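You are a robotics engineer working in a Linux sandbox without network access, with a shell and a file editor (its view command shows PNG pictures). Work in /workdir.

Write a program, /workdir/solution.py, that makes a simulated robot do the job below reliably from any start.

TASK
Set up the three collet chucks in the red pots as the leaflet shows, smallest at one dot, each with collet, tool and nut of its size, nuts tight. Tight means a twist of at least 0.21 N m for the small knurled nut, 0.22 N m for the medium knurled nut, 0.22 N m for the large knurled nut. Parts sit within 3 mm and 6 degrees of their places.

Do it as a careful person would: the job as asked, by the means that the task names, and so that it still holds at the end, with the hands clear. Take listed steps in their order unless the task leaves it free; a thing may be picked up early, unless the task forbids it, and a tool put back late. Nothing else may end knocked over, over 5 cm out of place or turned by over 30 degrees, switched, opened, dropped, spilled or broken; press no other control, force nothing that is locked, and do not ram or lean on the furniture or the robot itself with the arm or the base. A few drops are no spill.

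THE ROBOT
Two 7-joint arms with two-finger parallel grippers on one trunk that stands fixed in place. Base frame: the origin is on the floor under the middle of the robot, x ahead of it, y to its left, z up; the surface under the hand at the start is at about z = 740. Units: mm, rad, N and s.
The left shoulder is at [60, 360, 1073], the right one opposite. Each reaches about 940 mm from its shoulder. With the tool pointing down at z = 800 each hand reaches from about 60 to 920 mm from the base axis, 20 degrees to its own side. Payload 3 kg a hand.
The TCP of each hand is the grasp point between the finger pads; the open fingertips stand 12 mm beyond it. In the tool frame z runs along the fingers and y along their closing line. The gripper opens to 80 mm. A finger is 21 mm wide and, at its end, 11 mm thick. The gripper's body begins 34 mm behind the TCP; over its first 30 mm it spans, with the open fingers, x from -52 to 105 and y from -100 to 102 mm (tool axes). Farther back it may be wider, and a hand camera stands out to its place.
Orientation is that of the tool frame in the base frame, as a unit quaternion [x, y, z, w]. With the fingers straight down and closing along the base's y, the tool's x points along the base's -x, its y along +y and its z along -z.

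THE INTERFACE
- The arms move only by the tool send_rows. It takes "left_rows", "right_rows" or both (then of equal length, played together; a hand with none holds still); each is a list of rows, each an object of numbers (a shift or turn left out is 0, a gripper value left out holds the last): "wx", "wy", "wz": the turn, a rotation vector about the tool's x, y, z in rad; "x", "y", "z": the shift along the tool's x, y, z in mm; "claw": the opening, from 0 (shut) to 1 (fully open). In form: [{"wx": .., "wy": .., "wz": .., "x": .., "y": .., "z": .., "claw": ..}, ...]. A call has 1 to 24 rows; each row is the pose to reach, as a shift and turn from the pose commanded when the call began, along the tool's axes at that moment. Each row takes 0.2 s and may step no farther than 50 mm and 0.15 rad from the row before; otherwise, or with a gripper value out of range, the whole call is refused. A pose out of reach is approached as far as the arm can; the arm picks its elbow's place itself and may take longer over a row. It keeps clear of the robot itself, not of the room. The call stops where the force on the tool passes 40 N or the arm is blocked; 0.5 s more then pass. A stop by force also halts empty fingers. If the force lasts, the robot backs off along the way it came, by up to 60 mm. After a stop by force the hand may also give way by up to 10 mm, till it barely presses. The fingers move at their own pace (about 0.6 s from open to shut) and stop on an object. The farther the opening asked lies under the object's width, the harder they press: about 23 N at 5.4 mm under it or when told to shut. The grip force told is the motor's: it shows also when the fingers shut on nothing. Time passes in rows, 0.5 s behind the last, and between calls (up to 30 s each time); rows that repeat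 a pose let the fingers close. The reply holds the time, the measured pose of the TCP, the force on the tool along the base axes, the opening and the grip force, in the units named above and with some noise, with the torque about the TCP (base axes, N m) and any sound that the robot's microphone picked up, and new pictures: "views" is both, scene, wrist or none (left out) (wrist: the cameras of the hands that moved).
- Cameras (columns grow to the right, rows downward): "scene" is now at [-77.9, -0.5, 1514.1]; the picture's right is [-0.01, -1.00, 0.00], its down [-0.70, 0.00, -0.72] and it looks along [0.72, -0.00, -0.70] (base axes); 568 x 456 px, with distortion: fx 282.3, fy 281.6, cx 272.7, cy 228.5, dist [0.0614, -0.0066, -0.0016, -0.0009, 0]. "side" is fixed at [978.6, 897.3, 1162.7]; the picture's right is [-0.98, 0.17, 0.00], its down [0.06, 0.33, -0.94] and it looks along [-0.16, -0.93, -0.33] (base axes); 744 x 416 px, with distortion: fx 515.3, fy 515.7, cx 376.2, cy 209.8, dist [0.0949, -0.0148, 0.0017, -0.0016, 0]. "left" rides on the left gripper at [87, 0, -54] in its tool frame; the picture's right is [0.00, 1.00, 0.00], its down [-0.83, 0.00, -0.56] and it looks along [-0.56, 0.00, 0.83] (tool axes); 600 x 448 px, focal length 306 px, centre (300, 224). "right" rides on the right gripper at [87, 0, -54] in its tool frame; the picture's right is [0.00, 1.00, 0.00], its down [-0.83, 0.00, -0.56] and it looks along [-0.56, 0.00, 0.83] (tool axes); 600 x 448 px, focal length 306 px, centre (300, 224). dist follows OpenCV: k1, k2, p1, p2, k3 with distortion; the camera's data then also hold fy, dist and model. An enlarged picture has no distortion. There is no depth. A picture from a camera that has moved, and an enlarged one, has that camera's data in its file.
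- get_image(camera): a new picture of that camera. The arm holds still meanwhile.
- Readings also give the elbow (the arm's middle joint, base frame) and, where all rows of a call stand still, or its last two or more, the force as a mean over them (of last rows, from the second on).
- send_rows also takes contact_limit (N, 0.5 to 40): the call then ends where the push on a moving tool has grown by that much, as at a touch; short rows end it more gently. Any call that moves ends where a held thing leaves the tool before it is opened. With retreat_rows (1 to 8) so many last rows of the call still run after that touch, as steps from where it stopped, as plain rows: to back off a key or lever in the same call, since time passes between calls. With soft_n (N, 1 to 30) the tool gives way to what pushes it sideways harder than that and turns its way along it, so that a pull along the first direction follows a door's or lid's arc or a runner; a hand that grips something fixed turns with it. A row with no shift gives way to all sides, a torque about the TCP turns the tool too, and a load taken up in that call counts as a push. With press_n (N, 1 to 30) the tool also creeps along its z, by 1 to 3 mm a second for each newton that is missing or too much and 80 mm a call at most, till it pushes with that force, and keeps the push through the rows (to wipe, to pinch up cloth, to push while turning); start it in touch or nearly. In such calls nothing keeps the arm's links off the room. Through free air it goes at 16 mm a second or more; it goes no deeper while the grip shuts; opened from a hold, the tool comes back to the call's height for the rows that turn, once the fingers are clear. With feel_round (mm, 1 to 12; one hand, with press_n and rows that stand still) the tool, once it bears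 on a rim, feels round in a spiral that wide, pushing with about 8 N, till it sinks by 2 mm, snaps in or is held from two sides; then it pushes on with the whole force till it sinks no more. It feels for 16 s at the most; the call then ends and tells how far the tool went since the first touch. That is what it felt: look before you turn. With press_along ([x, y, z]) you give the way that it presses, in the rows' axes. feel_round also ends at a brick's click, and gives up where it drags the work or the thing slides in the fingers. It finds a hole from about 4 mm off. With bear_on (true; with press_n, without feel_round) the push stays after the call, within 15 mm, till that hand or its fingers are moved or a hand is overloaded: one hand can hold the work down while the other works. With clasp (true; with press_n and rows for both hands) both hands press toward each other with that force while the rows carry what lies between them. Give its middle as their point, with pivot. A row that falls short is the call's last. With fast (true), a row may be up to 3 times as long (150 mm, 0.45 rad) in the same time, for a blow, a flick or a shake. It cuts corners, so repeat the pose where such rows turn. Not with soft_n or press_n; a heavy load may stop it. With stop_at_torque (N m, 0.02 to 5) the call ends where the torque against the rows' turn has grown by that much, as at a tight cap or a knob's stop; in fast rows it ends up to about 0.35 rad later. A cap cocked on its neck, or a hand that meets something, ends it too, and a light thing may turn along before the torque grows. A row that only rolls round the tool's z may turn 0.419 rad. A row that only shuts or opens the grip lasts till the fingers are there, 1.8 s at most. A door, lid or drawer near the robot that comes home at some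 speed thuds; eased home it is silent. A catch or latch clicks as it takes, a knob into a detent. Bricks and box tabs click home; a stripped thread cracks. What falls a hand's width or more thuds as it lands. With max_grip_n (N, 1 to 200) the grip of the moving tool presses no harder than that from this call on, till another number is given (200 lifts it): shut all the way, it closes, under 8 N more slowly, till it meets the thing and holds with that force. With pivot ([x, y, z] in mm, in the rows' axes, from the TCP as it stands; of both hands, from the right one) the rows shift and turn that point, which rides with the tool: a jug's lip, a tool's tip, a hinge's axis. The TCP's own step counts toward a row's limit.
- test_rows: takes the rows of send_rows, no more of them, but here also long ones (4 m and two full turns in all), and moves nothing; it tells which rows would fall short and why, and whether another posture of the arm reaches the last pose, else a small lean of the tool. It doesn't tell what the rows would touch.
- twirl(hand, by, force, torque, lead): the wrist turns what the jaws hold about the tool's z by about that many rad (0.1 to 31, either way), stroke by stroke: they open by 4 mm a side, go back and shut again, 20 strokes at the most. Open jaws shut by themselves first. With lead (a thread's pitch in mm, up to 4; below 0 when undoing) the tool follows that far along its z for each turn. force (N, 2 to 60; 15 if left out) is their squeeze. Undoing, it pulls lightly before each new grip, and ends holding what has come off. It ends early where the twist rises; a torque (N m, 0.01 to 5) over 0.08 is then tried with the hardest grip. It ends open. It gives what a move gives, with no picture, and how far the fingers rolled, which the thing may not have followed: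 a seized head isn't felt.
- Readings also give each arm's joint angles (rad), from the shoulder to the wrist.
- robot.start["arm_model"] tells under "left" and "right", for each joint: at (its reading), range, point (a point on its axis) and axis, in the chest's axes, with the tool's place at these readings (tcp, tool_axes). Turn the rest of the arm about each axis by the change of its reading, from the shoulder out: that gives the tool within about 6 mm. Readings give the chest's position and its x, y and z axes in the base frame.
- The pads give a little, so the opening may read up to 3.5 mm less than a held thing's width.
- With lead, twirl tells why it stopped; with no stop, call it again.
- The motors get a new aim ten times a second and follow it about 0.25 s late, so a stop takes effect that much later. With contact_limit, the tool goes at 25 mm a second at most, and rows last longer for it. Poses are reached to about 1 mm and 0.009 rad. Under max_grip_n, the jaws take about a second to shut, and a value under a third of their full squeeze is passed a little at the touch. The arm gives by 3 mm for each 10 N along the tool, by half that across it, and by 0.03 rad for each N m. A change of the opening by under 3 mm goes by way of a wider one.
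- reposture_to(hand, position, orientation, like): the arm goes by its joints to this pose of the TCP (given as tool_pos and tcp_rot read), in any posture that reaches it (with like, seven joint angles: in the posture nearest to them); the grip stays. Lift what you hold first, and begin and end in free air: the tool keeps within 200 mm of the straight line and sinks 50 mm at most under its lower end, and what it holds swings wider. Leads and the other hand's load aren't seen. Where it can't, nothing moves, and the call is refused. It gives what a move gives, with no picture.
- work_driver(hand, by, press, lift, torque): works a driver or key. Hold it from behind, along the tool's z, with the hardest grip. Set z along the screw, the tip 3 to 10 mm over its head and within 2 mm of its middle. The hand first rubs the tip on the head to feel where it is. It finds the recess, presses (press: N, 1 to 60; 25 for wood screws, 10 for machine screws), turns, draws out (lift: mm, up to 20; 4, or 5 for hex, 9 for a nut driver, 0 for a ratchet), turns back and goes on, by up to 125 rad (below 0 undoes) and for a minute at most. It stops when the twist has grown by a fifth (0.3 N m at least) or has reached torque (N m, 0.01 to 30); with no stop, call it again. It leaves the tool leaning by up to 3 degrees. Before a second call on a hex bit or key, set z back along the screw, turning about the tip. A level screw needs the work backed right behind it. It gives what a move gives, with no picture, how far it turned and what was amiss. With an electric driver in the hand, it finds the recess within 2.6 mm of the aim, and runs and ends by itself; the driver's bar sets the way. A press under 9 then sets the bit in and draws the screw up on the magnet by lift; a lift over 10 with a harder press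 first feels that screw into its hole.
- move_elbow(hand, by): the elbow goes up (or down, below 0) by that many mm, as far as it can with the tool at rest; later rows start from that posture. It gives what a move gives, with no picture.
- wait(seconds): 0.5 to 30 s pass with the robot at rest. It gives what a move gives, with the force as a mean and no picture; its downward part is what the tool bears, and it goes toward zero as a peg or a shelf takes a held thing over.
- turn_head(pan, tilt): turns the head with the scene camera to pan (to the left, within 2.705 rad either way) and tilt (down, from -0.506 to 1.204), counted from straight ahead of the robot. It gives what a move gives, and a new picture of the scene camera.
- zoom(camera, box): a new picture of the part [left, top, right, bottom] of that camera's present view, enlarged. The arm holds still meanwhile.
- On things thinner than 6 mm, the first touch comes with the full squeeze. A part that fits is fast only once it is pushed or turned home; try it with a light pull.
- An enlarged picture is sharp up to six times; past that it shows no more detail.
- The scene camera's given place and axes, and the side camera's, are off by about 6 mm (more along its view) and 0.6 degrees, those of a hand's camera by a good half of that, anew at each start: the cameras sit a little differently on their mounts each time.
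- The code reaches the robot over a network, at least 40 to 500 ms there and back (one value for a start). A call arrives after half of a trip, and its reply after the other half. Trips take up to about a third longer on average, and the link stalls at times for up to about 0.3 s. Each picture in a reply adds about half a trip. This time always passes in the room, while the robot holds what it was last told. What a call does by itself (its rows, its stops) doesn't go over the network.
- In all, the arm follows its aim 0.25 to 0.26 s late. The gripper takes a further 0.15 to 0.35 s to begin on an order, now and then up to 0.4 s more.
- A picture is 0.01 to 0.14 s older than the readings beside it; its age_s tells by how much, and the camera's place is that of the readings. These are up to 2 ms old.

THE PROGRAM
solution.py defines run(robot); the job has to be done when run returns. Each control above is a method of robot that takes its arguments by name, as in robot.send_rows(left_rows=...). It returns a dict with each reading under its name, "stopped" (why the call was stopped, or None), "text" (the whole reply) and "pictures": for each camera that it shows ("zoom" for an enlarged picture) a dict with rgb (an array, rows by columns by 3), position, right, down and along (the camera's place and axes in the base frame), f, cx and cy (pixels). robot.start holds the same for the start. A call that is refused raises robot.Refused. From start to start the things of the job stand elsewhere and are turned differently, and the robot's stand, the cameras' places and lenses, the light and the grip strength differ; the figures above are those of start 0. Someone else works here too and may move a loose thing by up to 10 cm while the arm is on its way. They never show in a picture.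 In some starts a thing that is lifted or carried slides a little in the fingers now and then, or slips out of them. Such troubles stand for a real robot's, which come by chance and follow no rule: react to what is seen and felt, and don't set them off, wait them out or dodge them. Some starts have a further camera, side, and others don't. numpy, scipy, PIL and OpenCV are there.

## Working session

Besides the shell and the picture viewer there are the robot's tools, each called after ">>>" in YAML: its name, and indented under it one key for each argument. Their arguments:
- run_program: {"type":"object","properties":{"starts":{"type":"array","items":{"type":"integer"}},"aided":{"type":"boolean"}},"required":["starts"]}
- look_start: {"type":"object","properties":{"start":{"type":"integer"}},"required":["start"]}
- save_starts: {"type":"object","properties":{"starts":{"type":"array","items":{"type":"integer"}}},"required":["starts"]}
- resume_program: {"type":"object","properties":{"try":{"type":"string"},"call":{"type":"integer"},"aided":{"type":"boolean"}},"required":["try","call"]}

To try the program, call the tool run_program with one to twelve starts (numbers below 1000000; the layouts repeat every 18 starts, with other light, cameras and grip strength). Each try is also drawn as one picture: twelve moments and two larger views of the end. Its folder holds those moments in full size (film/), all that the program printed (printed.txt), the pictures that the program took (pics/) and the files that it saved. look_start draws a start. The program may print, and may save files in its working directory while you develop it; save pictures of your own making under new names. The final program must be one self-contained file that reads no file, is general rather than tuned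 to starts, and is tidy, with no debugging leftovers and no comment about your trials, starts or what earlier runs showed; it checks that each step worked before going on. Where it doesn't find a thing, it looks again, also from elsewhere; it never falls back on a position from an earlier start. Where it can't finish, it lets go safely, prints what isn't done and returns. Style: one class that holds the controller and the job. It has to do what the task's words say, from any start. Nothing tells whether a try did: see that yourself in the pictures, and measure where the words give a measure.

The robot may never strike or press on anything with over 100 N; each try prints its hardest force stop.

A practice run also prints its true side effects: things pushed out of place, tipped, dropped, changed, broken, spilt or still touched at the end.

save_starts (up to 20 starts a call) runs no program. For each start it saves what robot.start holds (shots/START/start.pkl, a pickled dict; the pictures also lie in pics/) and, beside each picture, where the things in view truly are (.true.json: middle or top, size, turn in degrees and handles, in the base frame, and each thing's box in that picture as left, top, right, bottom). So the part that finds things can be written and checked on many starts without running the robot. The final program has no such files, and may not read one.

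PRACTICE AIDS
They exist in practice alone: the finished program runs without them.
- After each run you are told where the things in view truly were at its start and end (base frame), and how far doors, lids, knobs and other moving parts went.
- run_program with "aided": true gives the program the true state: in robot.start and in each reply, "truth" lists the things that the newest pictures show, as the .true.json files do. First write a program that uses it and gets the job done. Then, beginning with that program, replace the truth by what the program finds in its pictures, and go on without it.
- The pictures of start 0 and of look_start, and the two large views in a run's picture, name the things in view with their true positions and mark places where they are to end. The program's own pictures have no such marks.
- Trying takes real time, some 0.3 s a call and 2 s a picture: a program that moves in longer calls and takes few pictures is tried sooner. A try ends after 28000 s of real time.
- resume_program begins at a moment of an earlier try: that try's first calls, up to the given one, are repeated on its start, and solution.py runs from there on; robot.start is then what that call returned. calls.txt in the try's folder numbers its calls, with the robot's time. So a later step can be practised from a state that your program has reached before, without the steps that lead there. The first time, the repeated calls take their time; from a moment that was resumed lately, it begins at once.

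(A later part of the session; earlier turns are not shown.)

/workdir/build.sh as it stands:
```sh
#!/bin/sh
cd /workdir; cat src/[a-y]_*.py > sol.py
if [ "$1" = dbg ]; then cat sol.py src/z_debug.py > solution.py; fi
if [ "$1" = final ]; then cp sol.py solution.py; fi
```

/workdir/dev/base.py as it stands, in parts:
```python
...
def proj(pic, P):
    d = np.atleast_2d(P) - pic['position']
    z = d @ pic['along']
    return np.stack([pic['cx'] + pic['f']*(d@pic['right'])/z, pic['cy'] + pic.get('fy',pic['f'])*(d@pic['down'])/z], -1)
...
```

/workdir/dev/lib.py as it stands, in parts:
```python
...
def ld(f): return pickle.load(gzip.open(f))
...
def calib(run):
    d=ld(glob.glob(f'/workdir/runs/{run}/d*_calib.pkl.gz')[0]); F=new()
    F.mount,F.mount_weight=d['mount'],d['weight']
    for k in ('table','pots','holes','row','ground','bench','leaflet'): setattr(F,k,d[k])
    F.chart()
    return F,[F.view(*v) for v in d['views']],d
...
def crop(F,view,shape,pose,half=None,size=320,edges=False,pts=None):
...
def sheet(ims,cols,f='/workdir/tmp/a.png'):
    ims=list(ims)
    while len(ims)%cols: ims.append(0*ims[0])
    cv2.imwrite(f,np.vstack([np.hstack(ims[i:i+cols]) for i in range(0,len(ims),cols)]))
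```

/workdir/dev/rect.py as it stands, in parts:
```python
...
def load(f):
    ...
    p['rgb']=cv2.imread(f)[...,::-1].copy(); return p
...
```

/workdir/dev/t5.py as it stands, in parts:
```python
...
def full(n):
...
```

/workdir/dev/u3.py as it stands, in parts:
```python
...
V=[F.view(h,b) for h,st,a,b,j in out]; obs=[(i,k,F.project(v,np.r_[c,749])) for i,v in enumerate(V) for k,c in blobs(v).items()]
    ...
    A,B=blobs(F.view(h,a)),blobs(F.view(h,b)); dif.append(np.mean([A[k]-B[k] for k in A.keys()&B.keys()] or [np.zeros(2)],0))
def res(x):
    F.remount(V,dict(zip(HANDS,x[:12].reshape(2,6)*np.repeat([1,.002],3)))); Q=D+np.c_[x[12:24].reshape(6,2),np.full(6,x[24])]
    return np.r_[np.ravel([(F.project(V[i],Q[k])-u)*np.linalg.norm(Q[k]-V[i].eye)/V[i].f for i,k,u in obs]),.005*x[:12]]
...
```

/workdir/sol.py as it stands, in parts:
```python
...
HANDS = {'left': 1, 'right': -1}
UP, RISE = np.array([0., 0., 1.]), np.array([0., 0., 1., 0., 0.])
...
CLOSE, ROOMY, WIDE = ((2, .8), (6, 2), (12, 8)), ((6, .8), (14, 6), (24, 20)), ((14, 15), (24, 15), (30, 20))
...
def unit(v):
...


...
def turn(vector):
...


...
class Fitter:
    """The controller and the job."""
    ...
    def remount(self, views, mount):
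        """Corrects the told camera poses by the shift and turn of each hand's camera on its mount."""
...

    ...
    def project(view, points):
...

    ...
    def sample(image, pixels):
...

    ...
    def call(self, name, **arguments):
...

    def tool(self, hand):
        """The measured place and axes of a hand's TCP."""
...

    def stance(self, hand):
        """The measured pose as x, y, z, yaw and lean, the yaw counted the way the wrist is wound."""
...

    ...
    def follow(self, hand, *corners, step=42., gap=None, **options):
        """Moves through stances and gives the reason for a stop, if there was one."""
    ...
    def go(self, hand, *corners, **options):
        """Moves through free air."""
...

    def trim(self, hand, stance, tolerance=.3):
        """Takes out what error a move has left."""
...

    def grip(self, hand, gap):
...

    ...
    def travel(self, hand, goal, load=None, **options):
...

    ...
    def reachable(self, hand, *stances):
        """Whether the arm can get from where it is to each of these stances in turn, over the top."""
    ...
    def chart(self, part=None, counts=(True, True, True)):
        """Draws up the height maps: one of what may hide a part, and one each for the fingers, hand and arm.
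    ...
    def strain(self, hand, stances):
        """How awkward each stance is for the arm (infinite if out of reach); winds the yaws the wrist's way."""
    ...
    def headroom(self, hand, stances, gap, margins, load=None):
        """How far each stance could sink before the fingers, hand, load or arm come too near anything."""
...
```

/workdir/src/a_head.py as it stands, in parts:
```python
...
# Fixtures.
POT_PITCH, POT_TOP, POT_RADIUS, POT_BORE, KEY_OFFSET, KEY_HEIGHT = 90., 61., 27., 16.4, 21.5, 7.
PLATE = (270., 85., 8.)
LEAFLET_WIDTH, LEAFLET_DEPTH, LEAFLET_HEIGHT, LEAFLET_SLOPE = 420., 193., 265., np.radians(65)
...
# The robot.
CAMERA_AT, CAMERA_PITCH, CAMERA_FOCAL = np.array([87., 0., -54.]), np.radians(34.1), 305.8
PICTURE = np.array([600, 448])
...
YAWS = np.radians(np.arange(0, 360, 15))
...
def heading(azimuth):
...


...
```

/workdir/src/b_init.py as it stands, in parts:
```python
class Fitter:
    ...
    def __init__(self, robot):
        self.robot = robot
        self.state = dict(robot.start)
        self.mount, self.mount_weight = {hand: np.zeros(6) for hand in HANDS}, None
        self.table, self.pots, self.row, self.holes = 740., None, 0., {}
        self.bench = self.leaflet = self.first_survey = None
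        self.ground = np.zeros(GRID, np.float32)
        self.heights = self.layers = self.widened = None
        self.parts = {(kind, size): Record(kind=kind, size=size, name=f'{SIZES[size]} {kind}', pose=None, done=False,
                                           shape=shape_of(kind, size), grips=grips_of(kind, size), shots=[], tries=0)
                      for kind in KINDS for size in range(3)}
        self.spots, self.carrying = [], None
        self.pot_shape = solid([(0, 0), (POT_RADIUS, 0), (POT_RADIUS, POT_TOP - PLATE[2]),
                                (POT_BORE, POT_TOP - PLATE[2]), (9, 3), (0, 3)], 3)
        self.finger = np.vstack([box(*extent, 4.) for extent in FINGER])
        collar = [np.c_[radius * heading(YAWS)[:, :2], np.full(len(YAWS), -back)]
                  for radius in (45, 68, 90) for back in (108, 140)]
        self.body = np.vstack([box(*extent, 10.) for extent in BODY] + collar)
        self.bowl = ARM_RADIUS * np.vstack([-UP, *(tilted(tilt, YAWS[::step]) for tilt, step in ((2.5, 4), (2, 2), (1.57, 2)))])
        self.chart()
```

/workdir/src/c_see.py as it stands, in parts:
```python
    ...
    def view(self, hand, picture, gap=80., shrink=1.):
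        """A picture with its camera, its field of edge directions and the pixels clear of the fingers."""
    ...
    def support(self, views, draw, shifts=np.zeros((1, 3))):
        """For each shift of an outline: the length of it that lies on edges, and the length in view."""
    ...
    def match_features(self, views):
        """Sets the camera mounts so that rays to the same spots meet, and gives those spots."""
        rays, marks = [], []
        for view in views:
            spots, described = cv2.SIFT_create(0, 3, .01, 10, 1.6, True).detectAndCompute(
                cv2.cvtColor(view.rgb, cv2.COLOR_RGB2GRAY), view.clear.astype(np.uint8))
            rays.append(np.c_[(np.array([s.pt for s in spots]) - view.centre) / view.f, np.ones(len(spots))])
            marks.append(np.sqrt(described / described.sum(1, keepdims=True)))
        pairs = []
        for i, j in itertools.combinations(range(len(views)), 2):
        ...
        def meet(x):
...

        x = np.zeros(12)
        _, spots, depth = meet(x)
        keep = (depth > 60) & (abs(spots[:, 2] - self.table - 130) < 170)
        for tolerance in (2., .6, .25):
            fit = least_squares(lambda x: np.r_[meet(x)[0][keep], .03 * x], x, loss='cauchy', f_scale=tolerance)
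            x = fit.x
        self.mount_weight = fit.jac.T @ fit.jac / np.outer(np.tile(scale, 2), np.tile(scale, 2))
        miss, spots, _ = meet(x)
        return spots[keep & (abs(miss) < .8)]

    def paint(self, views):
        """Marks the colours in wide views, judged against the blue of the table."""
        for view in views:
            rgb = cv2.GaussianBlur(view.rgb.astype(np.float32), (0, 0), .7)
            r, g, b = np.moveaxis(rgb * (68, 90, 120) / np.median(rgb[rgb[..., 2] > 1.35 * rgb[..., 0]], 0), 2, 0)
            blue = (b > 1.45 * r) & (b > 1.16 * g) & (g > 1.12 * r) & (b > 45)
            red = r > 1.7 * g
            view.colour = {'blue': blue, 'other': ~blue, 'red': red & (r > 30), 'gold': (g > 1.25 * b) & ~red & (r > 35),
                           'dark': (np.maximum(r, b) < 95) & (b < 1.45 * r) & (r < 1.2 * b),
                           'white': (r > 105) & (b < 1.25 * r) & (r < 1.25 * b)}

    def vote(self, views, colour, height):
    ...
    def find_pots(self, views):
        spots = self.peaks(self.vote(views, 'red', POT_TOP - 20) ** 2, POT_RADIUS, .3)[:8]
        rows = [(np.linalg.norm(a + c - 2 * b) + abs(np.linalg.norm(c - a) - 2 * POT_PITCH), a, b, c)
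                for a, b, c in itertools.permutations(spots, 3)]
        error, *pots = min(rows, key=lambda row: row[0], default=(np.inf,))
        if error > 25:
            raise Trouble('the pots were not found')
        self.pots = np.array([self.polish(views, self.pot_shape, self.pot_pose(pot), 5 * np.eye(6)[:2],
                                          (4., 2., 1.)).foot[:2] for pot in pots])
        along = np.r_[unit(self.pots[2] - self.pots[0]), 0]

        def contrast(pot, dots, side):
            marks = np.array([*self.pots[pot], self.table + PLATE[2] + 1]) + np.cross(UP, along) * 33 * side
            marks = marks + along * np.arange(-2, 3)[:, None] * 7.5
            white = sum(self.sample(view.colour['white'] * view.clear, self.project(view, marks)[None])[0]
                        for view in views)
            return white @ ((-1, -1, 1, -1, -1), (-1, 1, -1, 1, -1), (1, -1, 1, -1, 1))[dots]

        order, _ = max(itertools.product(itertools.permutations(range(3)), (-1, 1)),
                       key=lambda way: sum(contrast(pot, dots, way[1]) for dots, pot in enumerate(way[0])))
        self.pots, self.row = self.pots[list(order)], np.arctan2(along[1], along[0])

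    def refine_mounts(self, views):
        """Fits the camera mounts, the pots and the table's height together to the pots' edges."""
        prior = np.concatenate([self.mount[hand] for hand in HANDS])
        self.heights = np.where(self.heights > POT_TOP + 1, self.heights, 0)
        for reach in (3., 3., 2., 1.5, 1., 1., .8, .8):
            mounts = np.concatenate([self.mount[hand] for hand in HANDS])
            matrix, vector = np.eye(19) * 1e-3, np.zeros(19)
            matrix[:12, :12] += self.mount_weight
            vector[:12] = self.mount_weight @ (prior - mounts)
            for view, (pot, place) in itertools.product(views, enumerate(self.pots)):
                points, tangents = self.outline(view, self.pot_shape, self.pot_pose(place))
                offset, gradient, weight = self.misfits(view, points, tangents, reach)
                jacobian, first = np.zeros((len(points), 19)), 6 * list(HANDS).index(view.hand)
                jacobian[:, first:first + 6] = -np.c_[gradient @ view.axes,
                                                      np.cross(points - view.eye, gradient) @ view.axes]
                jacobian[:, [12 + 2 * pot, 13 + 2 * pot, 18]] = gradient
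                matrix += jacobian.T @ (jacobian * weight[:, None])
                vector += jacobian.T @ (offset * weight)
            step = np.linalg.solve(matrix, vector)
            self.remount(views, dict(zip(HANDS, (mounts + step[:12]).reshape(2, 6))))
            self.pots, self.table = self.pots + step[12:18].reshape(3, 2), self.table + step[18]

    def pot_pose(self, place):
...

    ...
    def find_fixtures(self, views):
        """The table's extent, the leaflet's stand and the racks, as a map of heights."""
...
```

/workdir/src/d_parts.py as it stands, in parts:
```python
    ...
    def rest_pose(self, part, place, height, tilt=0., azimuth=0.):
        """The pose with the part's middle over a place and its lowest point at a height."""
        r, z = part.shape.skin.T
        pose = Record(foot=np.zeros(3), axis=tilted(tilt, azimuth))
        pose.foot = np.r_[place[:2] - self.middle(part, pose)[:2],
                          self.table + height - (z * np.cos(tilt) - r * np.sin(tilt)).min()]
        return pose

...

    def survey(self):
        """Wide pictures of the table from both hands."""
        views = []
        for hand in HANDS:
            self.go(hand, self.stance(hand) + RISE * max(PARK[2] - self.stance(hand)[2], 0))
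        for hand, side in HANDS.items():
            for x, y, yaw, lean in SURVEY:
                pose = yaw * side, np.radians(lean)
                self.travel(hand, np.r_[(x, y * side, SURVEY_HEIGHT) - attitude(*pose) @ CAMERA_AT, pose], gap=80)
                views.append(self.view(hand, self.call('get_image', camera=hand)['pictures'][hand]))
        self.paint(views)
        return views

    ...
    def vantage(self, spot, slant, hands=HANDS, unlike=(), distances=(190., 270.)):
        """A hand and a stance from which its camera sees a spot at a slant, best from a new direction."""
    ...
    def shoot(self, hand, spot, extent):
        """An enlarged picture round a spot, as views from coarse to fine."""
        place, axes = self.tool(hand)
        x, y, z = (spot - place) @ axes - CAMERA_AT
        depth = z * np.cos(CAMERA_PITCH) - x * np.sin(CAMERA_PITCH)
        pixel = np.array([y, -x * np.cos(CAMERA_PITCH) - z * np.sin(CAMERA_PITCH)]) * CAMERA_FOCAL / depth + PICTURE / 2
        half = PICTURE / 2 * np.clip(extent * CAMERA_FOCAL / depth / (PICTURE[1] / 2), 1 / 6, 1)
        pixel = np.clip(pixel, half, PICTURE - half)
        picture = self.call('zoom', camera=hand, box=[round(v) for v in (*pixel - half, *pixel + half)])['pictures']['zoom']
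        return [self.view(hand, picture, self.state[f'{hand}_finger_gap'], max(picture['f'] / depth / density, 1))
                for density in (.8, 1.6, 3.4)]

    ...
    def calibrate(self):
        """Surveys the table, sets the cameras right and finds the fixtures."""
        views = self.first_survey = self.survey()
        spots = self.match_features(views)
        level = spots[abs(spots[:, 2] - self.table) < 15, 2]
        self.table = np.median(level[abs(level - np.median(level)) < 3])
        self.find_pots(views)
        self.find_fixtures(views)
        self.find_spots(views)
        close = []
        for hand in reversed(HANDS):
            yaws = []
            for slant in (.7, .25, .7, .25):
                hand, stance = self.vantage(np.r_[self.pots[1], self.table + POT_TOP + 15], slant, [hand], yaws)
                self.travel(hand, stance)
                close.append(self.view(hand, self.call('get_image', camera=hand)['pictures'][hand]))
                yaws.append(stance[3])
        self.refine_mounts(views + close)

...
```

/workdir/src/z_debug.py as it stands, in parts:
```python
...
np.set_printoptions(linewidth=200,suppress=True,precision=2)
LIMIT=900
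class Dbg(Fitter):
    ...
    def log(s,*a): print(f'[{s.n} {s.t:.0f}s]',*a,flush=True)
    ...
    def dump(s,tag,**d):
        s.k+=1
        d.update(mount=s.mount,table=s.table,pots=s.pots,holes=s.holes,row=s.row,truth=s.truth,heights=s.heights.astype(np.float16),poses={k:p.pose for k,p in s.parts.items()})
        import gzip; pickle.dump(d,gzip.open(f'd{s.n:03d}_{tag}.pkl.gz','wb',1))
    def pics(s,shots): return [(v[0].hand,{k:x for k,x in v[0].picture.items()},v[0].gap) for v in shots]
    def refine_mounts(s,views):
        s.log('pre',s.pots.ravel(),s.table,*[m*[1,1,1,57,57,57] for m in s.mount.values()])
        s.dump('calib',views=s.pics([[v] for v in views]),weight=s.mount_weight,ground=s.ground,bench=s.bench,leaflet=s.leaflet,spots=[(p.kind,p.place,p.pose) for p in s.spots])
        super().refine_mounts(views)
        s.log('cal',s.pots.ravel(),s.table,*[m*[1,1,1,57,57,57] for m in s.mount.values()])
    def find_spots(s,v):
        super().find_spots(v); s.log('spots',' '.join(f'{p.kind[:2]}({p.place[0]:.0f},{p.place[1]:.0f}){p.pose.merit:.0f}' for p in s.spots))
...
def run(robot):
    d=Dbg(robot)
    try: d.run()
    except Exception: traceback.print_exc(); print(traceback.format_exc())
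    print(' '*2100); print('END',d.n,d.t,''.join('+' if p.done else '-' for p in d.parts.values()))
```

```bash
cd /workdir/dev && export OMP_NUM_THREADS=1 && cat > u4.py <<'E'
exec(open('u3.py').read().split('def res(x)')[0])
S=pickle.load(open('/workdir/shots/9/start.pkl','rb')); AM=S['arm_model']; print(AM['left'] if 0 else type(AM['left']), list(AM['left']))
def chain(h,q):
    m=AM[h]; J=m['joints'] if 'joints' in m else None
    R=np.eye(3); t=np.zeros(3); o=[]
    for j,a in zip(J,q):
        p=R@np.array(j['point'])+t; ax=R@np.array(j['axis']); o.append((p+(0,0,1073),ax))
        Q=turn(ax*(a-j['at'])); R=Q@R; t=Q@(t-p)+p
    return o,R@np.array(m['tcp'])+t+(0,0,1073)
CH=[chain(o[0],o[4]) for o in out]
print('fk err',np.array([c[1]-o[1][:3] for c,o in zip(CH,out)]).round(1).tolist())
f0=[v.f for v in V]
def fit(mode):
    def res(x):
        F.remount(V,dict(zip(HANDS,x[:12].reshape(2,6)*np.repeat([1,.002],3)))); Q=D+np.c_[x[12:24].reshape(6,2),np.full(6,x[24])]
        e=x[25:].reshape(2,7)
        for v,c,f in zip(V,CH,f0):
            k=e[int(v.hand=='right')]; v.f=f
            if mode=='joint':
                for (p,ax),dq in zip(c[0],k):
                    R=turn(ax*dq*.001); v.eye=p+R@(v.eye-p); v.axes=R@v.axes
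            if mode=='f': v.f=f*(1+k[0]*.005)
        return np.r_[np.ravel([(F.project(V[i],Q[k])-u)*np.linalg.norm(Q[k]-V[i].eye)/V[i].f for i,k,u in obs]),.02*x[:12],.03*x[25:]]
    f=least_squares(res,np.zeros(39)); r=f.fun[:2*len(obs)].reshape(-1,2)
    print(mode,'rms %.3f'%np.sqrt((r**2).mean()),*[m*[1,1,1,57,57,57] for m in F.mount.values()],f.x[24],f.x[25:])
for m in ('none','f','joint'): fit(m)
E
python3 u4.py
```

```text
<class 'dict'> ['at', 'range', 'point', 'axis', 'slides', 'tcp', 'tool_axes']Traceback (most recent call last):
  File "/workdir/dev/u4.py", line 10, in <module>
    CH=[chain(o[0],o[4]) for o in out]
        ~~~~~^^^^^^^^^^^
  File "/workdir/dev/u4.py", line 6, in chain
    for j,a in zip(J,q):
               ~~~^^^^^
TypeError: 'NoneType' object is not iterable
```

```bash
cd /workdir/dev && export OMP_NUM_THREADS=1 && sed -i "s/J=m\['joints'\] if 'joints' in m else None/J=[dict(at=a,point=p,axis=x) for a,p,x in zip(m['at'],m['point'],m['axis'])]/" u4.py && python3 u4.py
```

```text
<class 'dict'> ['at', 'range', 'point', 'axis', 'slides', 'tcp', 'tool_axes']
fk err [[0.1, -0.5, 0.3], [1.1, -0.2, 0.2], [0.3, 1.1, -0.2], [0.1, 0.1, 0.2], [-0.3, 0.1, 1.0], [0.1, -0.4, 0.9], [0.5, -0.6, -0.3], [0.1, 0.0, -0.2], [-0.4, 0.8, 0.5], [0.7, 0.4, -0.3], [-0.0, 1.0, -0.1], [-1.3, 0.9, -1.1], [-0.0, 1.0, -0.8], [0.7, -1.2, 0.8], [1.7, -1.1, -0.4], [1.0, -0.2, 0.9], [-0.3, 0.5, 0.1], [0.2, 0.9, -0.1], [-0.7, 0.8, 0.4], [-0.4, 0.4, 0.2], [0.2, -0.8, 0.2], [0.9, -1.3, -0.6], [0.4, 0.4, -0.2], [-0.8, -0.5, -0.5], [-0.8, -0.2, 0.2], [-0.4, 0.3, 0.1], [-0.3, -0.2, -0.6]]
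none rms 0.273 [ 1.1   0.5  -8.27  0.79 -0.01 -0.04] [ 2.89  0.09 -3.48 -0.14  0.2   0.09] 3.088247752072134 [0. 0. 0. 0. 0. 0. 0. 0. 0. 0. 0. 0. 0. 0.]
f rms 0.264 [  0.96   0.71 -11.23   0.81   0.02  -0.03] [ 2.87  0.28 -3.82 -0.11  0.2   0.09] 3.193923706681883 [ 2.59 -0.    0.    0.    0.    0.    0.    0.27  0.    0.    0.    0.    0.    0.  ]
joint rms 0.102 [ 1.45 -2.1  -9.19  0.26 -0.17  0.14] [ 3.32  0.84 -3.79 -0.01  0.1   0.12] 2.4309282086157906 [-1.13  1.28 -1.51 -0.75  0.26  2.99  0.58  1.72  2.34  1.02 -1.69  0.55 -0.04 -0.86]
```

```bash
cd /workdir && cat > dev/e9.py <<'E'

import pickle,gzip
def run(robot):
    F=Fitter(robot); out=[]; rng=np.random.default_rng(0)
    F.ground[:,int((800-150)/2):]=265; F.chart()
    F.go('left',F.stance('left')+RISE*60); F.go('right',F.stance('right')+RISE*60)
    T={t['name']:t for t in robot.start['truth']}
    F.ground[:]=np.maximum(F.ground,110); F.chart()
    for h,name in (('left','medium knurled nut'),('right','small knurled nut')):
        c=np.array(T[name]['centre'],float); st=np.array([[c[0],c[1],765,0,0]]); F.strain(h,st); st=st[0]
        F.travel(h,st+RISE*130,gap=55); F.go(h,st+RISE*40); F.trim(h,st+RISE*40); F.follow(h,st,step=5.,contact_limit=5); print(F.grip(h,0)); F.go(h,st+RISE*130,step=15.)
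        n=0
        while n<26:
            s=np.array([[rng.uniform(400,680),rng.uniform(-200,200),rng.uniform(900,930),rng.uniform(-3.14,3.14),rng.choice([0,0,.3,-.25])]])
            if not np.isfinite(F.strain(h,s)[0]) or F.headroom(h,s,80.,WIDE)[0]<0 or not F.reachable(h,s[0]): continue
            F.travel(h,s[0]); r=F.call('get_image',camera=h); t={t['name']:t for t in r['truth']}.get(name); n+=1
            if t: out.append((h,F.tool(h),np.array(t['centre'],float),F.state[h+'_joint angles']))
        F.travel(h,st+RISE*130); F.follow(h,st-RISE,step=5.,contact_limit=4); F.grip(h,55); F.go(h,st+RISE*130)
    pickle.dump((out,robot.start['arm_model']),gzip.open('out.pkl.gz','wb',1))
E
cat sol.py dev/e9.py > solution.py
```

```text
(no output)
```

>>> run_program:
  starts: [9,3]
  aided: true

```text
start 9: the program crashed; ended at 122 s after 94 calls; force stops 0; side effects: none; picture: runs/016_start9/film.png
truly, at the start (base frame, mm): small collet chuck middle [580.0, 476.0, 791.0], turned 127.0 degrees; small gold collet middle [514.0, -182.0, 754.0], turned -147.0 degrees; black twist drill middle [660.0, -236.0, 778.0], turned -90.0 degrees; medium collet chuck middle [706.0, 444.0, 791.0], turned 26.0 degrees; medium gold collet middle [601.0, -265.0, 756.0], turned -164.0 degrees; silver edge finder middle [660.0, -124.0, 780.0], turned -50.0 degrees; large collet chuck middle [469.0, 449.0, 791.0], turned -92.0 degrees; large gold collet middle [495.0, -114.0, 757.0], turned 148.0 degrees; grey spot drill middle [660.0, -180.0, 781.0], turned -10.0 degrees; small knurled nut middle [404.0, -310.0, 751.0], turned -168.0 degrees; medium knurled nut middle [393.0, 58.0, 751.0], turned 92.0 degrees; large knurled nut middle [408.0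, -207.0, 751.0], turned 34.0 degrees; leaflet middle [911.0, 46.0, 873.0], turned -79.0 degrees
truly, at the end (base frame, mm): small collet chuck middle [580.0, 476.0, 791.0], turned 127.0 degrees; small gold collet middle [514.0, -182.0, 754.0], turned -147.0 degrees; black twist drill middle [660.0, -236.0, 778.0], turned -90.0 degrees; medium collet chuck middle [706.0, 444.0, 791.0], turned 26.0 degrees; medium gold collet middle [601.0, -265.0, 756.0], turned -164.0 degrees; silver edge finder middle [660.0, -124.0, 780.0], turned -50.0 degrees; large collet chuck middle [469.0, 449.0, 791.0], turned -92.0 degrees; large gold collet middle [495.0, -114.0, 757.0], turned 148.0 degrees; grey spot drill middle [660.0, -180.0, 781.0], turned -10.0 degrees; small knurled nut middle [404.0, -310.0, 751.0], turned -168.0 degrees; medium knurled nut middle [610.0, -173.0, 751.0], turned 48.0 degrees; large knurled nut middle [408.0, -207.0, 751.0], turned 34.0 degrees; leaflet middle [911.0, 46.0, 873.0], turned -79.0 degrees
33.3
Traceback (most recent call last):
  File "solution.py", line 1271, in run
    F.travel(h,s[0]); r=F.call('get_image',camera=h); t={t['name']:t for t in r['truth']}.get(name); n+=1
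    ~~~~~~~~^^^^^^^^
  File "solution.py", line 829, in travel
    self.go(hand, *self.route(hand, self.stance(hand), goal, load), **options)
    ~~~~~~~^^^^^^^^^^^^^^^^^^^^^^^^^^^^^^^^^^^^^^^^^^^^^^^^^^^^^^^^^^^^^^^^^^^
  File "solution.py", line 799, in go
    raise Trouble(f'the {hand} hand did not get through: {stopped or "out of reach"}')
<run_path>.Trouble: the left hand did not get through: stopped in row 8 (left hand): the held thing left the tool; the commanded pose is now the measured one

start 3: the program ran to its end; ended at 304 s after 198 calls; force stops 0; side effects: none; picture: runs/016_start3/film.png
truly, at the start (base frame, mm): small collet chuck middle [749.0, 29.0, 791.0], turned -92.0 degrees; small gold collet middle [632.0, -239.0, 754.0], turned -29.0 degrees; black twist drill middle [710.0, -336.0, 778.0], turned -90.0 degrees; medium collet chuck middle [801.0, 163.0, 791.0], turned 19.0 degrees; medium gold collet middle [658.0, -335.0, 756.0], turned -157.0 degrees; silver edge finder middle [710.0, -224.0, 780.0], turned -50.0 degrees; large collet chuck middle [576.0, 151.0, 791.0], turned 87.0 degrees; large gold collet middle [719.0, -142.0, 757.0], turned 166.0 degrees; grey spot drill middle [710.0, -280.0, 781.0], turned -10.0 degrees; small knurled nut middle [518.0, -388.0, 751.0], turned -79.0 degrees; medium knurled nut middle [485.0, -61.0, 751.0], turned 178.0 degrees; large knurled nut middle [532.0, -313.0, 751.0], turned -70.0 degrees; leaflet middle [984.0, 31.0, 873.0], turned -94.0 degrees
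truly, at the end (base frame, mm): small collet chuck middle [749.0, 29.0, 791.0], turned -92.0 degrees; small gold collet middle [632.0, -239.0, 754.0], turned -29.0 degrees; black twist drill middle [710.0, -336.0, 778.0], turned -90.0 degrees; medium collet chuck middle [801.0, 163.0, 791.0], turned 19.0 degrees; medium gold collet middle [658.0, -335.0, 756.0], turned -157.0 degrees; silver edge finder middle [710.0, -224.0, 780.0], turned -50.0 degrees; large collet chuck middle [576.0, 151.0, 791.0], turned 87.0 degrees; large gold collet middle [719.0, -142.0, 757.0], turned 166.0 degrees; grey spot drill middle [710.0, -280.0, 781.0], turned -10.0 degrees; small knurled nut middle [516.0, -388.0, 751.0], turned -80.0 degrees; medium knurled nut middle [485.0, -61.0, 751.0], turned 177.0 degrees; large knurled nut middle [532.0, -313.0, 751.0], turned -70.0 degrees
33.5
27.0
```

```bash
cd /workdir/dev && export OMP_NUM_THREADS=1 && cat > u5.py <<'E'
from lib import *
for run in sys.argv[1:]:
  out,AM=ld(f'/workdir/runs/{run}/out.pkl.gz')
  def chain(h,q):
    m=AM[h]; R=np.eye(3); t=np.zeros(3); o=[]
    for at,p,x,a in zip(m['at'],m['point'],m['axis'],q):
        p=R@np.array(p)+t; ax=R@np.array(x); o.append((p+(0,0,1073),ax)); Q=turn(ax*(a-at)); R=Q@R; t=Q@(t-p)+p
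    return o
  for h in HANDS:
    O=[o for o in out if o[0]==h]
    b=np.concatenate([o[2]-o[1][0] for o in O]); A0=np.vstack([o[1][1] for o in O]); A1=np.c_[A0,np.tile(np.eye(3),(len(O),1))]
    A2=np.c_[A0,np.vstack([np.array([np.cross(ax,o[2]-p) for p,ax in chain(h,o[3])]).T*.001 for o in O])]
    for nm,A in (('hold',A0),('hold+const',A1),('joints',A2)):
        x=np.linalg.solve(A.T@A+np.diag([0]*3+[.01]*(A.shape[1]-3)),A.T@b); r=(b-A@x).reshape(-1,3)
        print(run,h,len(O),nm,x,'rms',np.sqrt((r**2).mean(0)),'max',abs(r).max(0))
E
python3 u5.py 016_start9 016_start3
```

```text
Traceback (most recent call last):
  File "/workdir/dev/u5.py", line 3, in <module>
    out,AM=ld(f'/workdir/runs/{run}/out.pkl.gz')
           ~~^^^^^^^^^^^^^^^^^^^^^^^^^^^^^^^^^^^
  File "/workdir/dev/lib.py", line 7, in ld
    def ld(f): return pickle.load(gzip.open(f))
                                  ~~~~~~~~~^^^
FileNotFoundError: [Errno 2] No such file or directory: '/workdir/runs/016_start9/out.pkl.gz'
```

```bash
cd /workdir/dev && export OMP_NUM_THREADS=1 && python3 u5.py 016_start3
```

```text
016_start3 left 26 hold [-0.19 -0.05 12.99] rms [0.37 0.33 0.35] max [0.66 0.79 0.74]
016_start3 left 26 hold+const [-0.16 -0.06 13.02 -0.   -0.08  0.04] rms [0.37 0.32 0.35] max [0.69 0.74 0.73]
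016_start3 left 26 joints [-0.17 -0.1  12.93 -0.07 -0.26  0.07  0.52  0.39 -1.08  0.16] rms [0.35 0.32 0.32] max [0.73 0.73 0.72]
016_start3 right 26 hold [ 0.24  0.06 13.43] rms [0.31 0.38 0.36] max [0.68 0.88 0.69]
016_start3 right 26 hold+const [ 0.22  0.04 13.01 -0.05 -0.05 -0.43] rms [0.32 0.36 0.36] max [0.7  0.75 0.71]
016_start3 right 26 joints [ 0.24  0.02 13.3   0.08 -0.24 -0.6   0.77  2.08 -1.13 -0.03] rms [0.32 0.35 0.34] max [0.78 0.81 0.67]
```

```bash
cd /workdir/dev && export OMP_NUM_THREADS=1 && python3 - <<'E'
s=open('u4.py').read()
s=s.replace("print('fk err'","0 and print('fk err'")
s=s.replace("            if mode=='f':","""            if 'B' in mode and v.hand=='left': v.eye=v.eye+k[:3]
            if 'R' in mode: v.axes=turn(k[3:6]*.001)@v.axes
            v.k=k[6]*.01*('K' in mode)
            if mode=='f':""")
s=s.replace("(F.project(V[i],Q[k])-u)","(proj(V[i],Q[k])-u)")
s=s.replace("def fit(mode)","def proj(v,p):\n    l=(p-v.eye)@v.axes; x=l[:2]/l[2]; return v.centre+v.f*x*(1+v.k*(x@x))\ndef fit(mode)")
s=s.replace("('none','f','joint')","('B','R','K','BK','BR')")
open('u4.py','w').write(s)
E
python3 u4.py
```

```text
<class 'dict'> ['at', 'range', 'point', 'axis', 'slides', 'tcp', 'tool_axes']
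B rms 0.116 [ 1.13 -2.47 -8.21  0.32 -0.1   0.1 ] [ 3.03  0.9  -3.61  0.01  0.17  0.07] 3.1500301001734874 [1.08 0.26 1.25 0.   0.   0.   0.   0.   0.   0.   0.   0.   0.   0.  ]
R rms 0.140 [ 1.79 -2.49 -8.85  0.21 -0.3   0.14] [ 3.37  0.46 -3.39 -0.04  0.12 -0.02] 2.616908249862921 [ 0.   -0.   -0.    2.52 -1.37  3.23 -0.   -0.   -0.    0.    1.75  2.43 -0.28  0.  ]
K rms 0.267 [ 1.11  0.21 -7.77  0.72 -0.01 -0.04] [ 2.94  0.15 -3.43 -0.14  0.18  0.1 ] 3.1900620494175147 [ 0.   -0.   -0.    0.    0.   -0.   -0.96  0.    0.    0.    0.    0.    0.   -0.17]
BK rms 0.114 [ 1.14 -2.53 -8.07  0.3  -0.11  0.1 ] [ 3.02  0.94 -3.66  0.02  0.17  0.08] 3.1499841816986787 [ 1.07  0.26  1.16  0.   -0.    0.   -0.35  0.    0.    0.    0.    0.    0.    0.12]
BR rms 0.102 [ 1.18 -2.67 -8.39  0.26 -0.18  0.19] [ 3.22  0.7  -3.67 -0.03  0.15  0.03] 3.0191120217512992 [ 1.42  0.47  1.12  0.71  1.46  2.2  -0.    0.   -0.   -0.    1.29  0.04 -0.43  0.  ]
```

```bash
cd /workdir/dev && export OMP_NUM_THREADS=1 && python3 - <<'E'
from lib import *
for f in sorted(glob.glob('/workdir/runs/012_start[139]/d*_hold*')):
    d=ld(f); h,p,g=d['shots'][0]; pl,ax=d['tool']
    A=np.stack([p[k] for k in ('right','down','along')],1)
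    print(f[14:32],h,(p['position']-pl)@ax,(ax.T@A).round(3).ravel().tolist())
E
```

```text
012_start1/d142_ho left [ 86.57   0.05 -52.89] [-0.001, -0.826, -0.563, 1.0, -0.001, 0.001, -0.001, -0.563, 0.826]
012_start1/d166_ho left [ 87.18  -0.09 -53.  ] [-0.001, -0.827, -0.563, 1.0, -0.002, 0.0, -0.001, -0.563, 0.827]
012_start1/d303_ho left [ 86.58   0.37 -53.22] [-0.0, -0.827, -0.562, 1.0, 0.0, -0.0, 0.0, -0.562, 0.827]
012_start3/d092_ho left [ 86.72   0.55 -53.17] [-0.0, -0.828, -0.561, 1.0, -0.001, 0.001, -0.001, -0.561, 0.828]
012_start3/d116_ho left [ 87.     0.56 -52.97] [0.0, -0.827, -0.563, 1.0, -0.0, 0.001, -0.001, -0.563, 0.827]
012_start3/d139_ho left [ 86.78  -0.53 -53.21] [-0.0, -0.827, -0.562, 1.0, 0.0, -0.0, 0.0, -0.562, 0.827]
012_start9/d090_ho left [ 85.9    0.5  -52.49] [-0.0, -0.828, -0.561, 1.0, -0.0, -0.0, 0.0, -0.561, 0.828]
012_start9/d097_ho left [ 86.14   0.48 -52.22] [-0.002, -0.827, -0.562, 1.0, -0.001, -0.001, 0.0, -0.562, 0.827]
012_start9/d121_ho left [ 87.35  -0.02 -52.44] [-0.0, -0.827, -0.562, 1.0, 0.0, -0.001, 0.001, -0.562, 0.827]
012_start9/d271_ho left [ 86.9   -0.03 -52.56] [-0.001, -0.827, -0.562, 1.0, -0.001, -0.001, 0.001, -0.562, 0.827]
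```

```bash
cd /workdir/dev && export OMP_NUM_THREADS=1 && cat >> lib.py <<'E'
def ringmap(F,items,rs,zs,shape=None):
    """items: (view,pose). mean edge support of circles (r,z): far half and near half"""
    out=np.zeros((2,len(zs),len(rs))); cnt=np.zeros(2)
    for v,pose in items:
        s=v.eye-pose.foot; t=unit(s-(s@pose.axis)*pose.axis); n=np.cross(pose.axis,t)
        for half,angs in enumerate((np.radians(np.linspace(80,280,30)),np.radians(np.linspace(-80,80,24)))):
            rad=np.cos(angs)[:,None]*t+np.sin(angs)[:,None]*n; tan=np.cross(pose.axis,rad)
            P=pose.foot+zs[:,None,None,None]*pose.axis+rs[None,:,None,None]*rad
            u=F.project(v,P); d=unit(F.project(v,P+.1*tan)-u); f=F.sample(v.edges,u.reshape(-1,len(angs),2)).reshape(*u.shape[:3],3)
            out[half]+=(f[...,0]*(d[...,1]**2-d[...,0]**2)-f[...,1]*2*d[...,0]*d[...,1]).mean(2); cnt[half]+=1
    return out/cnt[:,None,None]
def ringpeaks(M,rs,zs,least=.2):
    for nm,m in zip(('far','near'),M):
        m=m.astype(np.float32); i,j=np.nonzero((m>=cv2.dilate(m,np.ones((13,7))))&(m>least)); o=np.argsort(-zs[i])
        print('  ',nm,' '.join(f'({rs[b]:.1f},{zs[a]:.1f}){m[a,b]*100:.0f}' for a,b in zip(i[o],j[o])))
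E
cat > u6.py <<'E'
exec(open('u4.py').read().replace("('B','R','K','BK','BR')","('B',)").replace("    print(mode,","    res(f.x); print(f.x[12:24]); print(mode,"))
rs=np.arange(3,30,.1); zs=np.arange(735,812,.2)
ringpeaks(ringmap(F,[(v,Record(foot=np.array([569.8,y,0]),axis=UP)) for v in V for y in (99.4,)],rs,zs),rs,zs)
rs=np.arange(3,8,.1); zs=np.arange(745,760,.2)
ringpeaks(ringmap(F,[(v,Record(foot=np.array([535.8,y,0]),axis=UP)) for v in V for y in (106.9,91.9,24.4,9.4)],rs,zs),rs,zs)
# plane sweep for table / plate
for nm,(x0,x1,y0,y1) in dict(table=(470,515,40,160),plate=(535,605,130,160)).items():
    X,Y=np.meshgrid(np.arange(x0,x1,.5),np.arange(y0,y1,.5)); sc=[]
    for z in np.arange(735,757,.5):
        ims=[]
        for v in V:
            uv=F.project(v,np.stack([X,Y,0*X+z],-1)); g=v.rgb.mean(2).astype(np.float32); g=cv2.GaussianBlur(g,(0,0),1)-cv2.GaussianBlur(g,(0,0),4); ims.append(np.clip(F.sample(g,uv),-2,2))
        sc.append((np.mean(ims,0)**2).mean())
    print(nm,np.arange(735,757,.5)[np.argmax(sc)],(np.array(sc)/max(sc)*100).astype(int))
sheet([crop(F,V[i],F.pot_shape,Record(foot=np.array([569.8,99.4,750]),axis=UP),half=55,size=500,pts=False) for i in (2,3,14)],3)
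E
python3 u6.py
```

```text
<class 'dict'> ['at', 'range', 'point', 'axis', 'slides', 'tcp', 'tool_axes']
[ 0.17 -0.03  0.13  0.13  0.14  0.07  0.12  0.24  0.13  0.21  0.18  0.18]
B rms 0.116 [ 1.13 -2.47 -8.21  0.32 -0.1   0.1 ] [ 3.03  0.9  -3.61  0.01  0.17  0.07] 3.1500301001734874 [1.08 0.26 1.25 0.   0.   0.   0.   0.   0.   0.   0.   0.   0.   0.  ]Traceback (most recent call last):
  File "/workdir/dev/u6.py", line 3, in <module>
    ringpeaks(ringmap(F,[(v,Record(foot=np.array([569.8,y,0]),axis=UP)) for v in V for y in (99.4,)],rs,zs),rs,zs)
              ~~~~~~~^^^^^^^^^^^^^^^^^^^^^^^^^^^^^^^^^^^^^^^^^^^^^^^^^^^^^^^^^^^^^^^^^^^^^^^^^^^^^^^^^^^^^^
  File "/workdir/dev/lib.py", line 43, in ringmap
    u=F.project(v,P); d=unit(F.project(v,P+.1*tan)-u); f=F.sample(v.edges,u.reshape(-1,len(angs),2)).reshape(*u.shape[:3],3)
                                                         ~~~~~~~~^^^^^^^^^^^^^^^^^^^^^^^^^^^^^^^^^^^
  File "/workdir/sol.py", line 231, in sample
    return cv2.remap(image, np.ascontiguousarray(pixels, np.float32), None, cv2.INTER_LINEAR)
           ~~~~~~~~~^^^^^^^^^^^^^^^^^^^^^^^^^^^^^^^^^^^^^^^^^^^^^^^^^^^^^^^^^^^^^^^^^^^^^^^^^
cv2.error: OpenCV(4.12.0) /io/opencv/modules/imgproc/src/imgwarp.cpp:1713: error: (-215:Assertion failed) dst.cols < SHRT_MAX && dst.rows < SHRT_MAX && src.cols < SHRT_MAX && src.rows < SHRT_MAX in function 'remap'
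```

View /workdir/tmp/a.png

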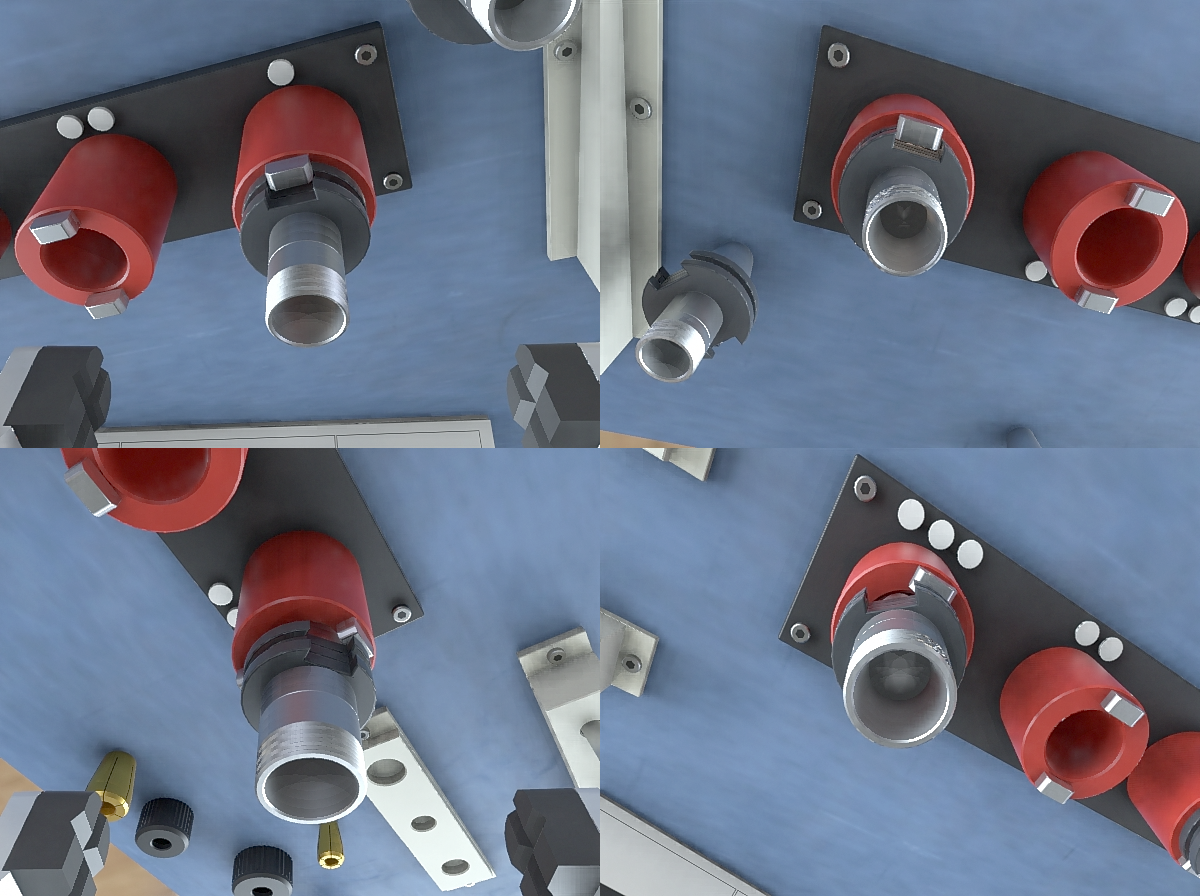

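```bash
cd /workdir/dev && export OMP_NUM_THREADS=1 && sed -i 's/u.reshape(-1,len(angs),2)/u.reshape(len(zs),-1,2)/' lib.py && sed -i 's/569.8,y,0/570.14,y,0/; s/for y in (99.4,)/for y in (99.55,)/; s/535.8,y,0/536.14,y,0/; s/(106.9,91.9,24.4,9.4)/(107.03,91.97,24.64,9.6)/' u6.py && python3 u6.py
```

```text
<class 'dict'> ['at', 'range', 'point', 'axis', 'slides', 'tcp', 'tool_axes']
[ 0.17 -0.03  0.13  0.13  0.14  0.07  0.12  0.24  0.13  0.21  0.18  0.18]
B rms 0.116 [ 1.13 -2.47 -8.21  0.32 -0.1   0.1 ] [ 3.03  0.9  -3.61  0.01  0.17  0.07] 3.1500301001734874 [1.08 0.26 1.25 0.   0.   0.   0.   0.   0.   0.   0.   0.   0.   0.  ]
   far (12.2,808.2)29 (14.3,808.0)38 (17.3,804.8)44 (27.0,803.8)53 (16.2,803.8)41 (15.0,800.4)34 (12.5,796.8)22
   near (26.8,806.4)41 (16.9,805.0)35 (26.8,804.2)42 (16.3,804.2)36 (27.3,783.2)27 (27.3,777.2)26 (24.2,753.0)23 (27.1,751.6)53 (21.8,740.8)23
   far (5.6,752.4)58
   near (5.6,752.0)53
table 740.0 [ 33  39  45  52  59  68  76  84  91  97 100  99  96  91  83  74  65  56  48  41  34  29  25  22  19  17  16  15  14  13  12  12  11  10  10  10   9   9   9   9  10  10  10  10]
plate 756.5 [ 47  47  46  46  46  46  46  46  46  46  46  45  45  45  45  44  44  44  44  44  44  44  45  46  47  49  51  53  55  57  60  63  66  69  72  76  79  82  85  88  91  94  96 100]
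```

```bash
cd /workdir && python3 - <<'E'
import re,glob
def sub(p,a,b,n=1):
    s=open('src/'+p).read(); assert a in s,(p,a); open('src/'+p,'w').write(s.replace(a,b) if n==0 else s.replace(a,b,n))
sub('a_head.py',"POT_PITCH, POT_TOP, POT_RADIUS, POT_BORE, KEY_OFFSET, KEY_HEIGHT = 90., 61., 27., 16.4, 21.5, 7.\nPLATE = (270., 85., 8.)",
"TABLE = 740.\nPOT_PITCH, POT_TOP, POT_RADIUS, POT_BORE, KEY_OFFSET, KEY_HEIGHT = 90., 64., 27., 16.2, 21.5, 7.\nPLATE, DOT_RADIUS, DOT_PITCH, DOT_OFFSET = (270., 85., 12.), 5.6, 15., 34.")
sub('a_head.py',"CAMERA_AT, CAMERA_PITCH, CAMERA_FOCAL = np.array([87., 0., -54.]), np.radians(34.1), 305.8",
"CAMERA_AT, CAMERA_PITCH, CAMERA_FOCAL = np.array([87., 0., -53.]), np.radians(34.2), 305.8\nCAMERA_AXES = np.array([[0, -np.cos(CAMERA_PITCH), -np.sin(CAMERA_PITCH)], [1, 0, 0],\n                        [0, -np.sin(CAMERA_PITCH), np.cos(CAMERA_PITCH)]])")
sub('b_init.py',"self.table, self.pots, self.row, self.holes = 740., None, 0., {}","self.pots, self.row, self.holes = None, 0., {}")
for p in glob.glob('src/[a-y]_*.py'):
    s=open(p).read(); open(p,'w').write(s.replace('self.table','TABLE'))
s=open('src/c_see.py').read()
a=s.index("        along = np.r_[unit(self.pots[2] - self.pots[0]), 0]"); b=s.index("    def refine_mounts")
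s=s[:a]+'''        self.row = np.arctan2(*(self.pots[2] - self.pots[0])[::-1])

    def read_dots(self, views):
        """Puts the pots in the order of the dots on the plate beside them."""
        along, across = heading(self.row), heading(self.row + np.pi / 2)
        rim, tangents = DOT_RADIUS * heading(YAWS), heading(YAWS + np.pi / 2)

        def seen(pot, count, side):
            middle = self.pot_pose(self.pots[pot]).foot + across * DOT_OFFSET * side
            points = np.vstack([middle + along * DOT_PITCH * (dot - (count - 1) / 2) + rim for dot in range(count)])
            return self.support(views, lambda view: (points, np.tile(tangents, (count, 1))))[0][0]

        marks = {key: seen(*key) for key in itertools.product(range(3), (1, 2, 3), (-1, 1))}
        order, _ = max(itertools.product(itertools.permutations(range(3)), (-1, 1)),
                       key=lambda way: sum(marks[pot, count, way[1]] for count, pot in enumerate(way[0], 1)))
        self.marks = marks
        self.pots = self.pots[list(order)]

'''+s[b:]
s=s.replace('''"""Fits the camera mounts, the pots and the table's height together to the pots' edges."""''','''"""Fits the camera mounts and the pots' places together to the pots' edges."""''')
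s=s.replace("np.eye(19) * 1e-3, np.zeros(19)","np.eye(18) * 1e-3, np.zeros(18)").replace("(len(points), 19)","(len(points), 18)")
s=s.replace("jacobian[:, [12 + 2 * pot, 13 + 2 * pot, 18]] = gradient","jacobian[:, 12 + 2 * pot:14 + 2 * pot] = gradient[:, :2]")
s=s.replace("self.pots, TABLE = self.pots + step[12:18].reshape(3, 2), TABLE + step[18]","self.pots = self.pots + step[12:].reshape(3, 2)")
s=s.replace('''Sets the camera mounts so that rays to the same spots meet, and gives those spots.''','''Sets the camera mounts so that rays to the same spots meet.''')
s=s.replace('''        miss, spots, _ = meet(x)
        return spots[keep & (abs(miss) < .8)]
''','''        meet(x)
''')
s=s.replace(''',
                           'white': (r > 105) & (b < 1.25 * r) & (r < 1.25 * b)}''','}')
open('src/c_see.py','w').write(s)
sub('d_parts.py','''        spots = self.match_features(views)
        level = spots[abs(spots[:, 2] - TABLE) < 15, 2]
        TABLE = np.median(level[abs(level - np.median(level)) < 3])
        self.find_pots(views)
        self.find_fixtures(views)
        self.find_spots(views)
''','''        self.match_features(views)
        self.find_pots(views)
        self.refine_mounts(views)
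        self.find_fixtures(views)
        self.find_spots(views)
''')
sub('d_parts.py','''                hand, stance = self.vantage(np.r_[self.pots[1], TABLE + POT_TOP + 15], slant, [hand], yaws)
                self.travel(hand, stance)
                close.append(self.view(hand, self.call('get_image', camera=hand)['pictures'][hand]))
                yaws.append(stance[3])
        self.refine_mounts(views + close)
''','''                hand, stance = self.vantage(np.r_[self.pots[1], TABLE + POT_TOP + 15], slant, [hand], yaws)
                self.travel(hand, stance)
                close.append(self.shoot(hand, np.r_[self.pots[1], TABLE + POT_TOP / 2], 115)[-1])
                yaws.append(stance[3])
        self.refine_mounts(views + close)
        self.read_dots(close)
''')
sub('d_parts.py',"views.append(self.view(hand, self.call('get_image', camera=hand)['pictures'][hand]))","views.append(self.view(hand, self.snap(hand)))")
sub('d_parts.py','''    def survey(self):''','''    def snap(self, hand, box=None):
        """A picture from a hand at rest, whole or enlarged, its camera placed by the reading of the TCP."""
        self.call('wait', seconds=.5)
        reply = self.call('zoom', camera=hand, box=box) if box else self.call('get_image', camera=hand)
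        picture = dict(reply['pictures']['zoom' if box else hand])
        axes = np.stack([picture[key] for key in ('right', 'down', 'along')], 1)
        picture['position'] = self.tool(hand)[0] + axes @ (CAMERA_AT @ CAMERA_AXES)
        return picture

    def survey(self):''')
sub('d_parts.py','''        x, y, z = (spot - place) @ axes - CAMERA_AT
        depth = z * np.cos(CAMERA_PITCH) - x * np.sin(CAMERA_PITCH)
        pixel = np.array([y, -x * np.cos(CAMERA_PITCH) - z * np.sin(CAMERA_PITCH)]) * CAMERA_FOCAL / depth + PICTURE / 2
''','''        *across, depth = ((spot - place) @ axes - CAMERA_AT) @ CAMERA_AXES
        pixel = np.array(across) * CAMERA_FOCAL / depth + PICTURE / 2
''')
sub('d_parts.py',"picture = self.call('zoom', camera=hand, box=[round(v) for v in (*pixel - half, *pixel + half)])['pictures']['zoom']","picture = self.snap(hand, [round(v) for v in (*pixel - half, *pixel + half)])")
s=open('src/z_debug.py').read()
s=s.replace("table=s.table,","").replace(",s.table,",",")
s=s.replace('''        s.log('pre',s.pots.ravel()''','''        if len(views)==12: return super().refine_mounts(views)
        s.log('pre',s.pots.ravel()''')
s=s.replace("    def find_spots(s,v):","    def read_dots(s,v):\n        super().read_dots(v); s.log('dots',s.pots.ravel(),np.array(list(s.marks.values())).round().astype(int).reshape(3,3,2).transpose(2,0,1).tolist())\n    def find_spots(s,v):")
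s=s.replace("except Exception: traceback.print_exc(); print(traceback.format_exc())","except Exception as e: print(traceback.format_exc() if 'time limit' not in str(e) else 'TIME')")
s=s.replace("print(' '*2100); ","print('\\n'*0+'.'*0+' '*2100); ")
open('src/z_debug.py','w').write(s)
s=open('dev/lib.py').read().replace("('table','pots'","('pots'"); open('dev/lib.py','w').write(s)
E
sed -i 's/LIMIT=900/LIMIT=1100/' src/z_debug.py; grep -n "TABLE" src/c_see.py | head -20; ./build.sh dbg; python3 -c "import solution"
```

```text
69:        return (probes[..., 2] > TABLE + self.heights[self.cells(probes)] - 1).all(-1)
161:        keep = (depth > 60) & (abs(spots[:, 2] - TABLE - 130) < 170)
183:            plane = np.c_[np.eye(3)[:, :2] * CELL, np.r_[CORNER, TABLE + height] - view.eye]
248:        return Record(foot=np.r_[place, TABLE + PLATE[2]], axis=UP)
304:            points = [np.r_[place.at, TABLE + rack.block[2]] + along * u + across * side * rack.block[1] / 2
```

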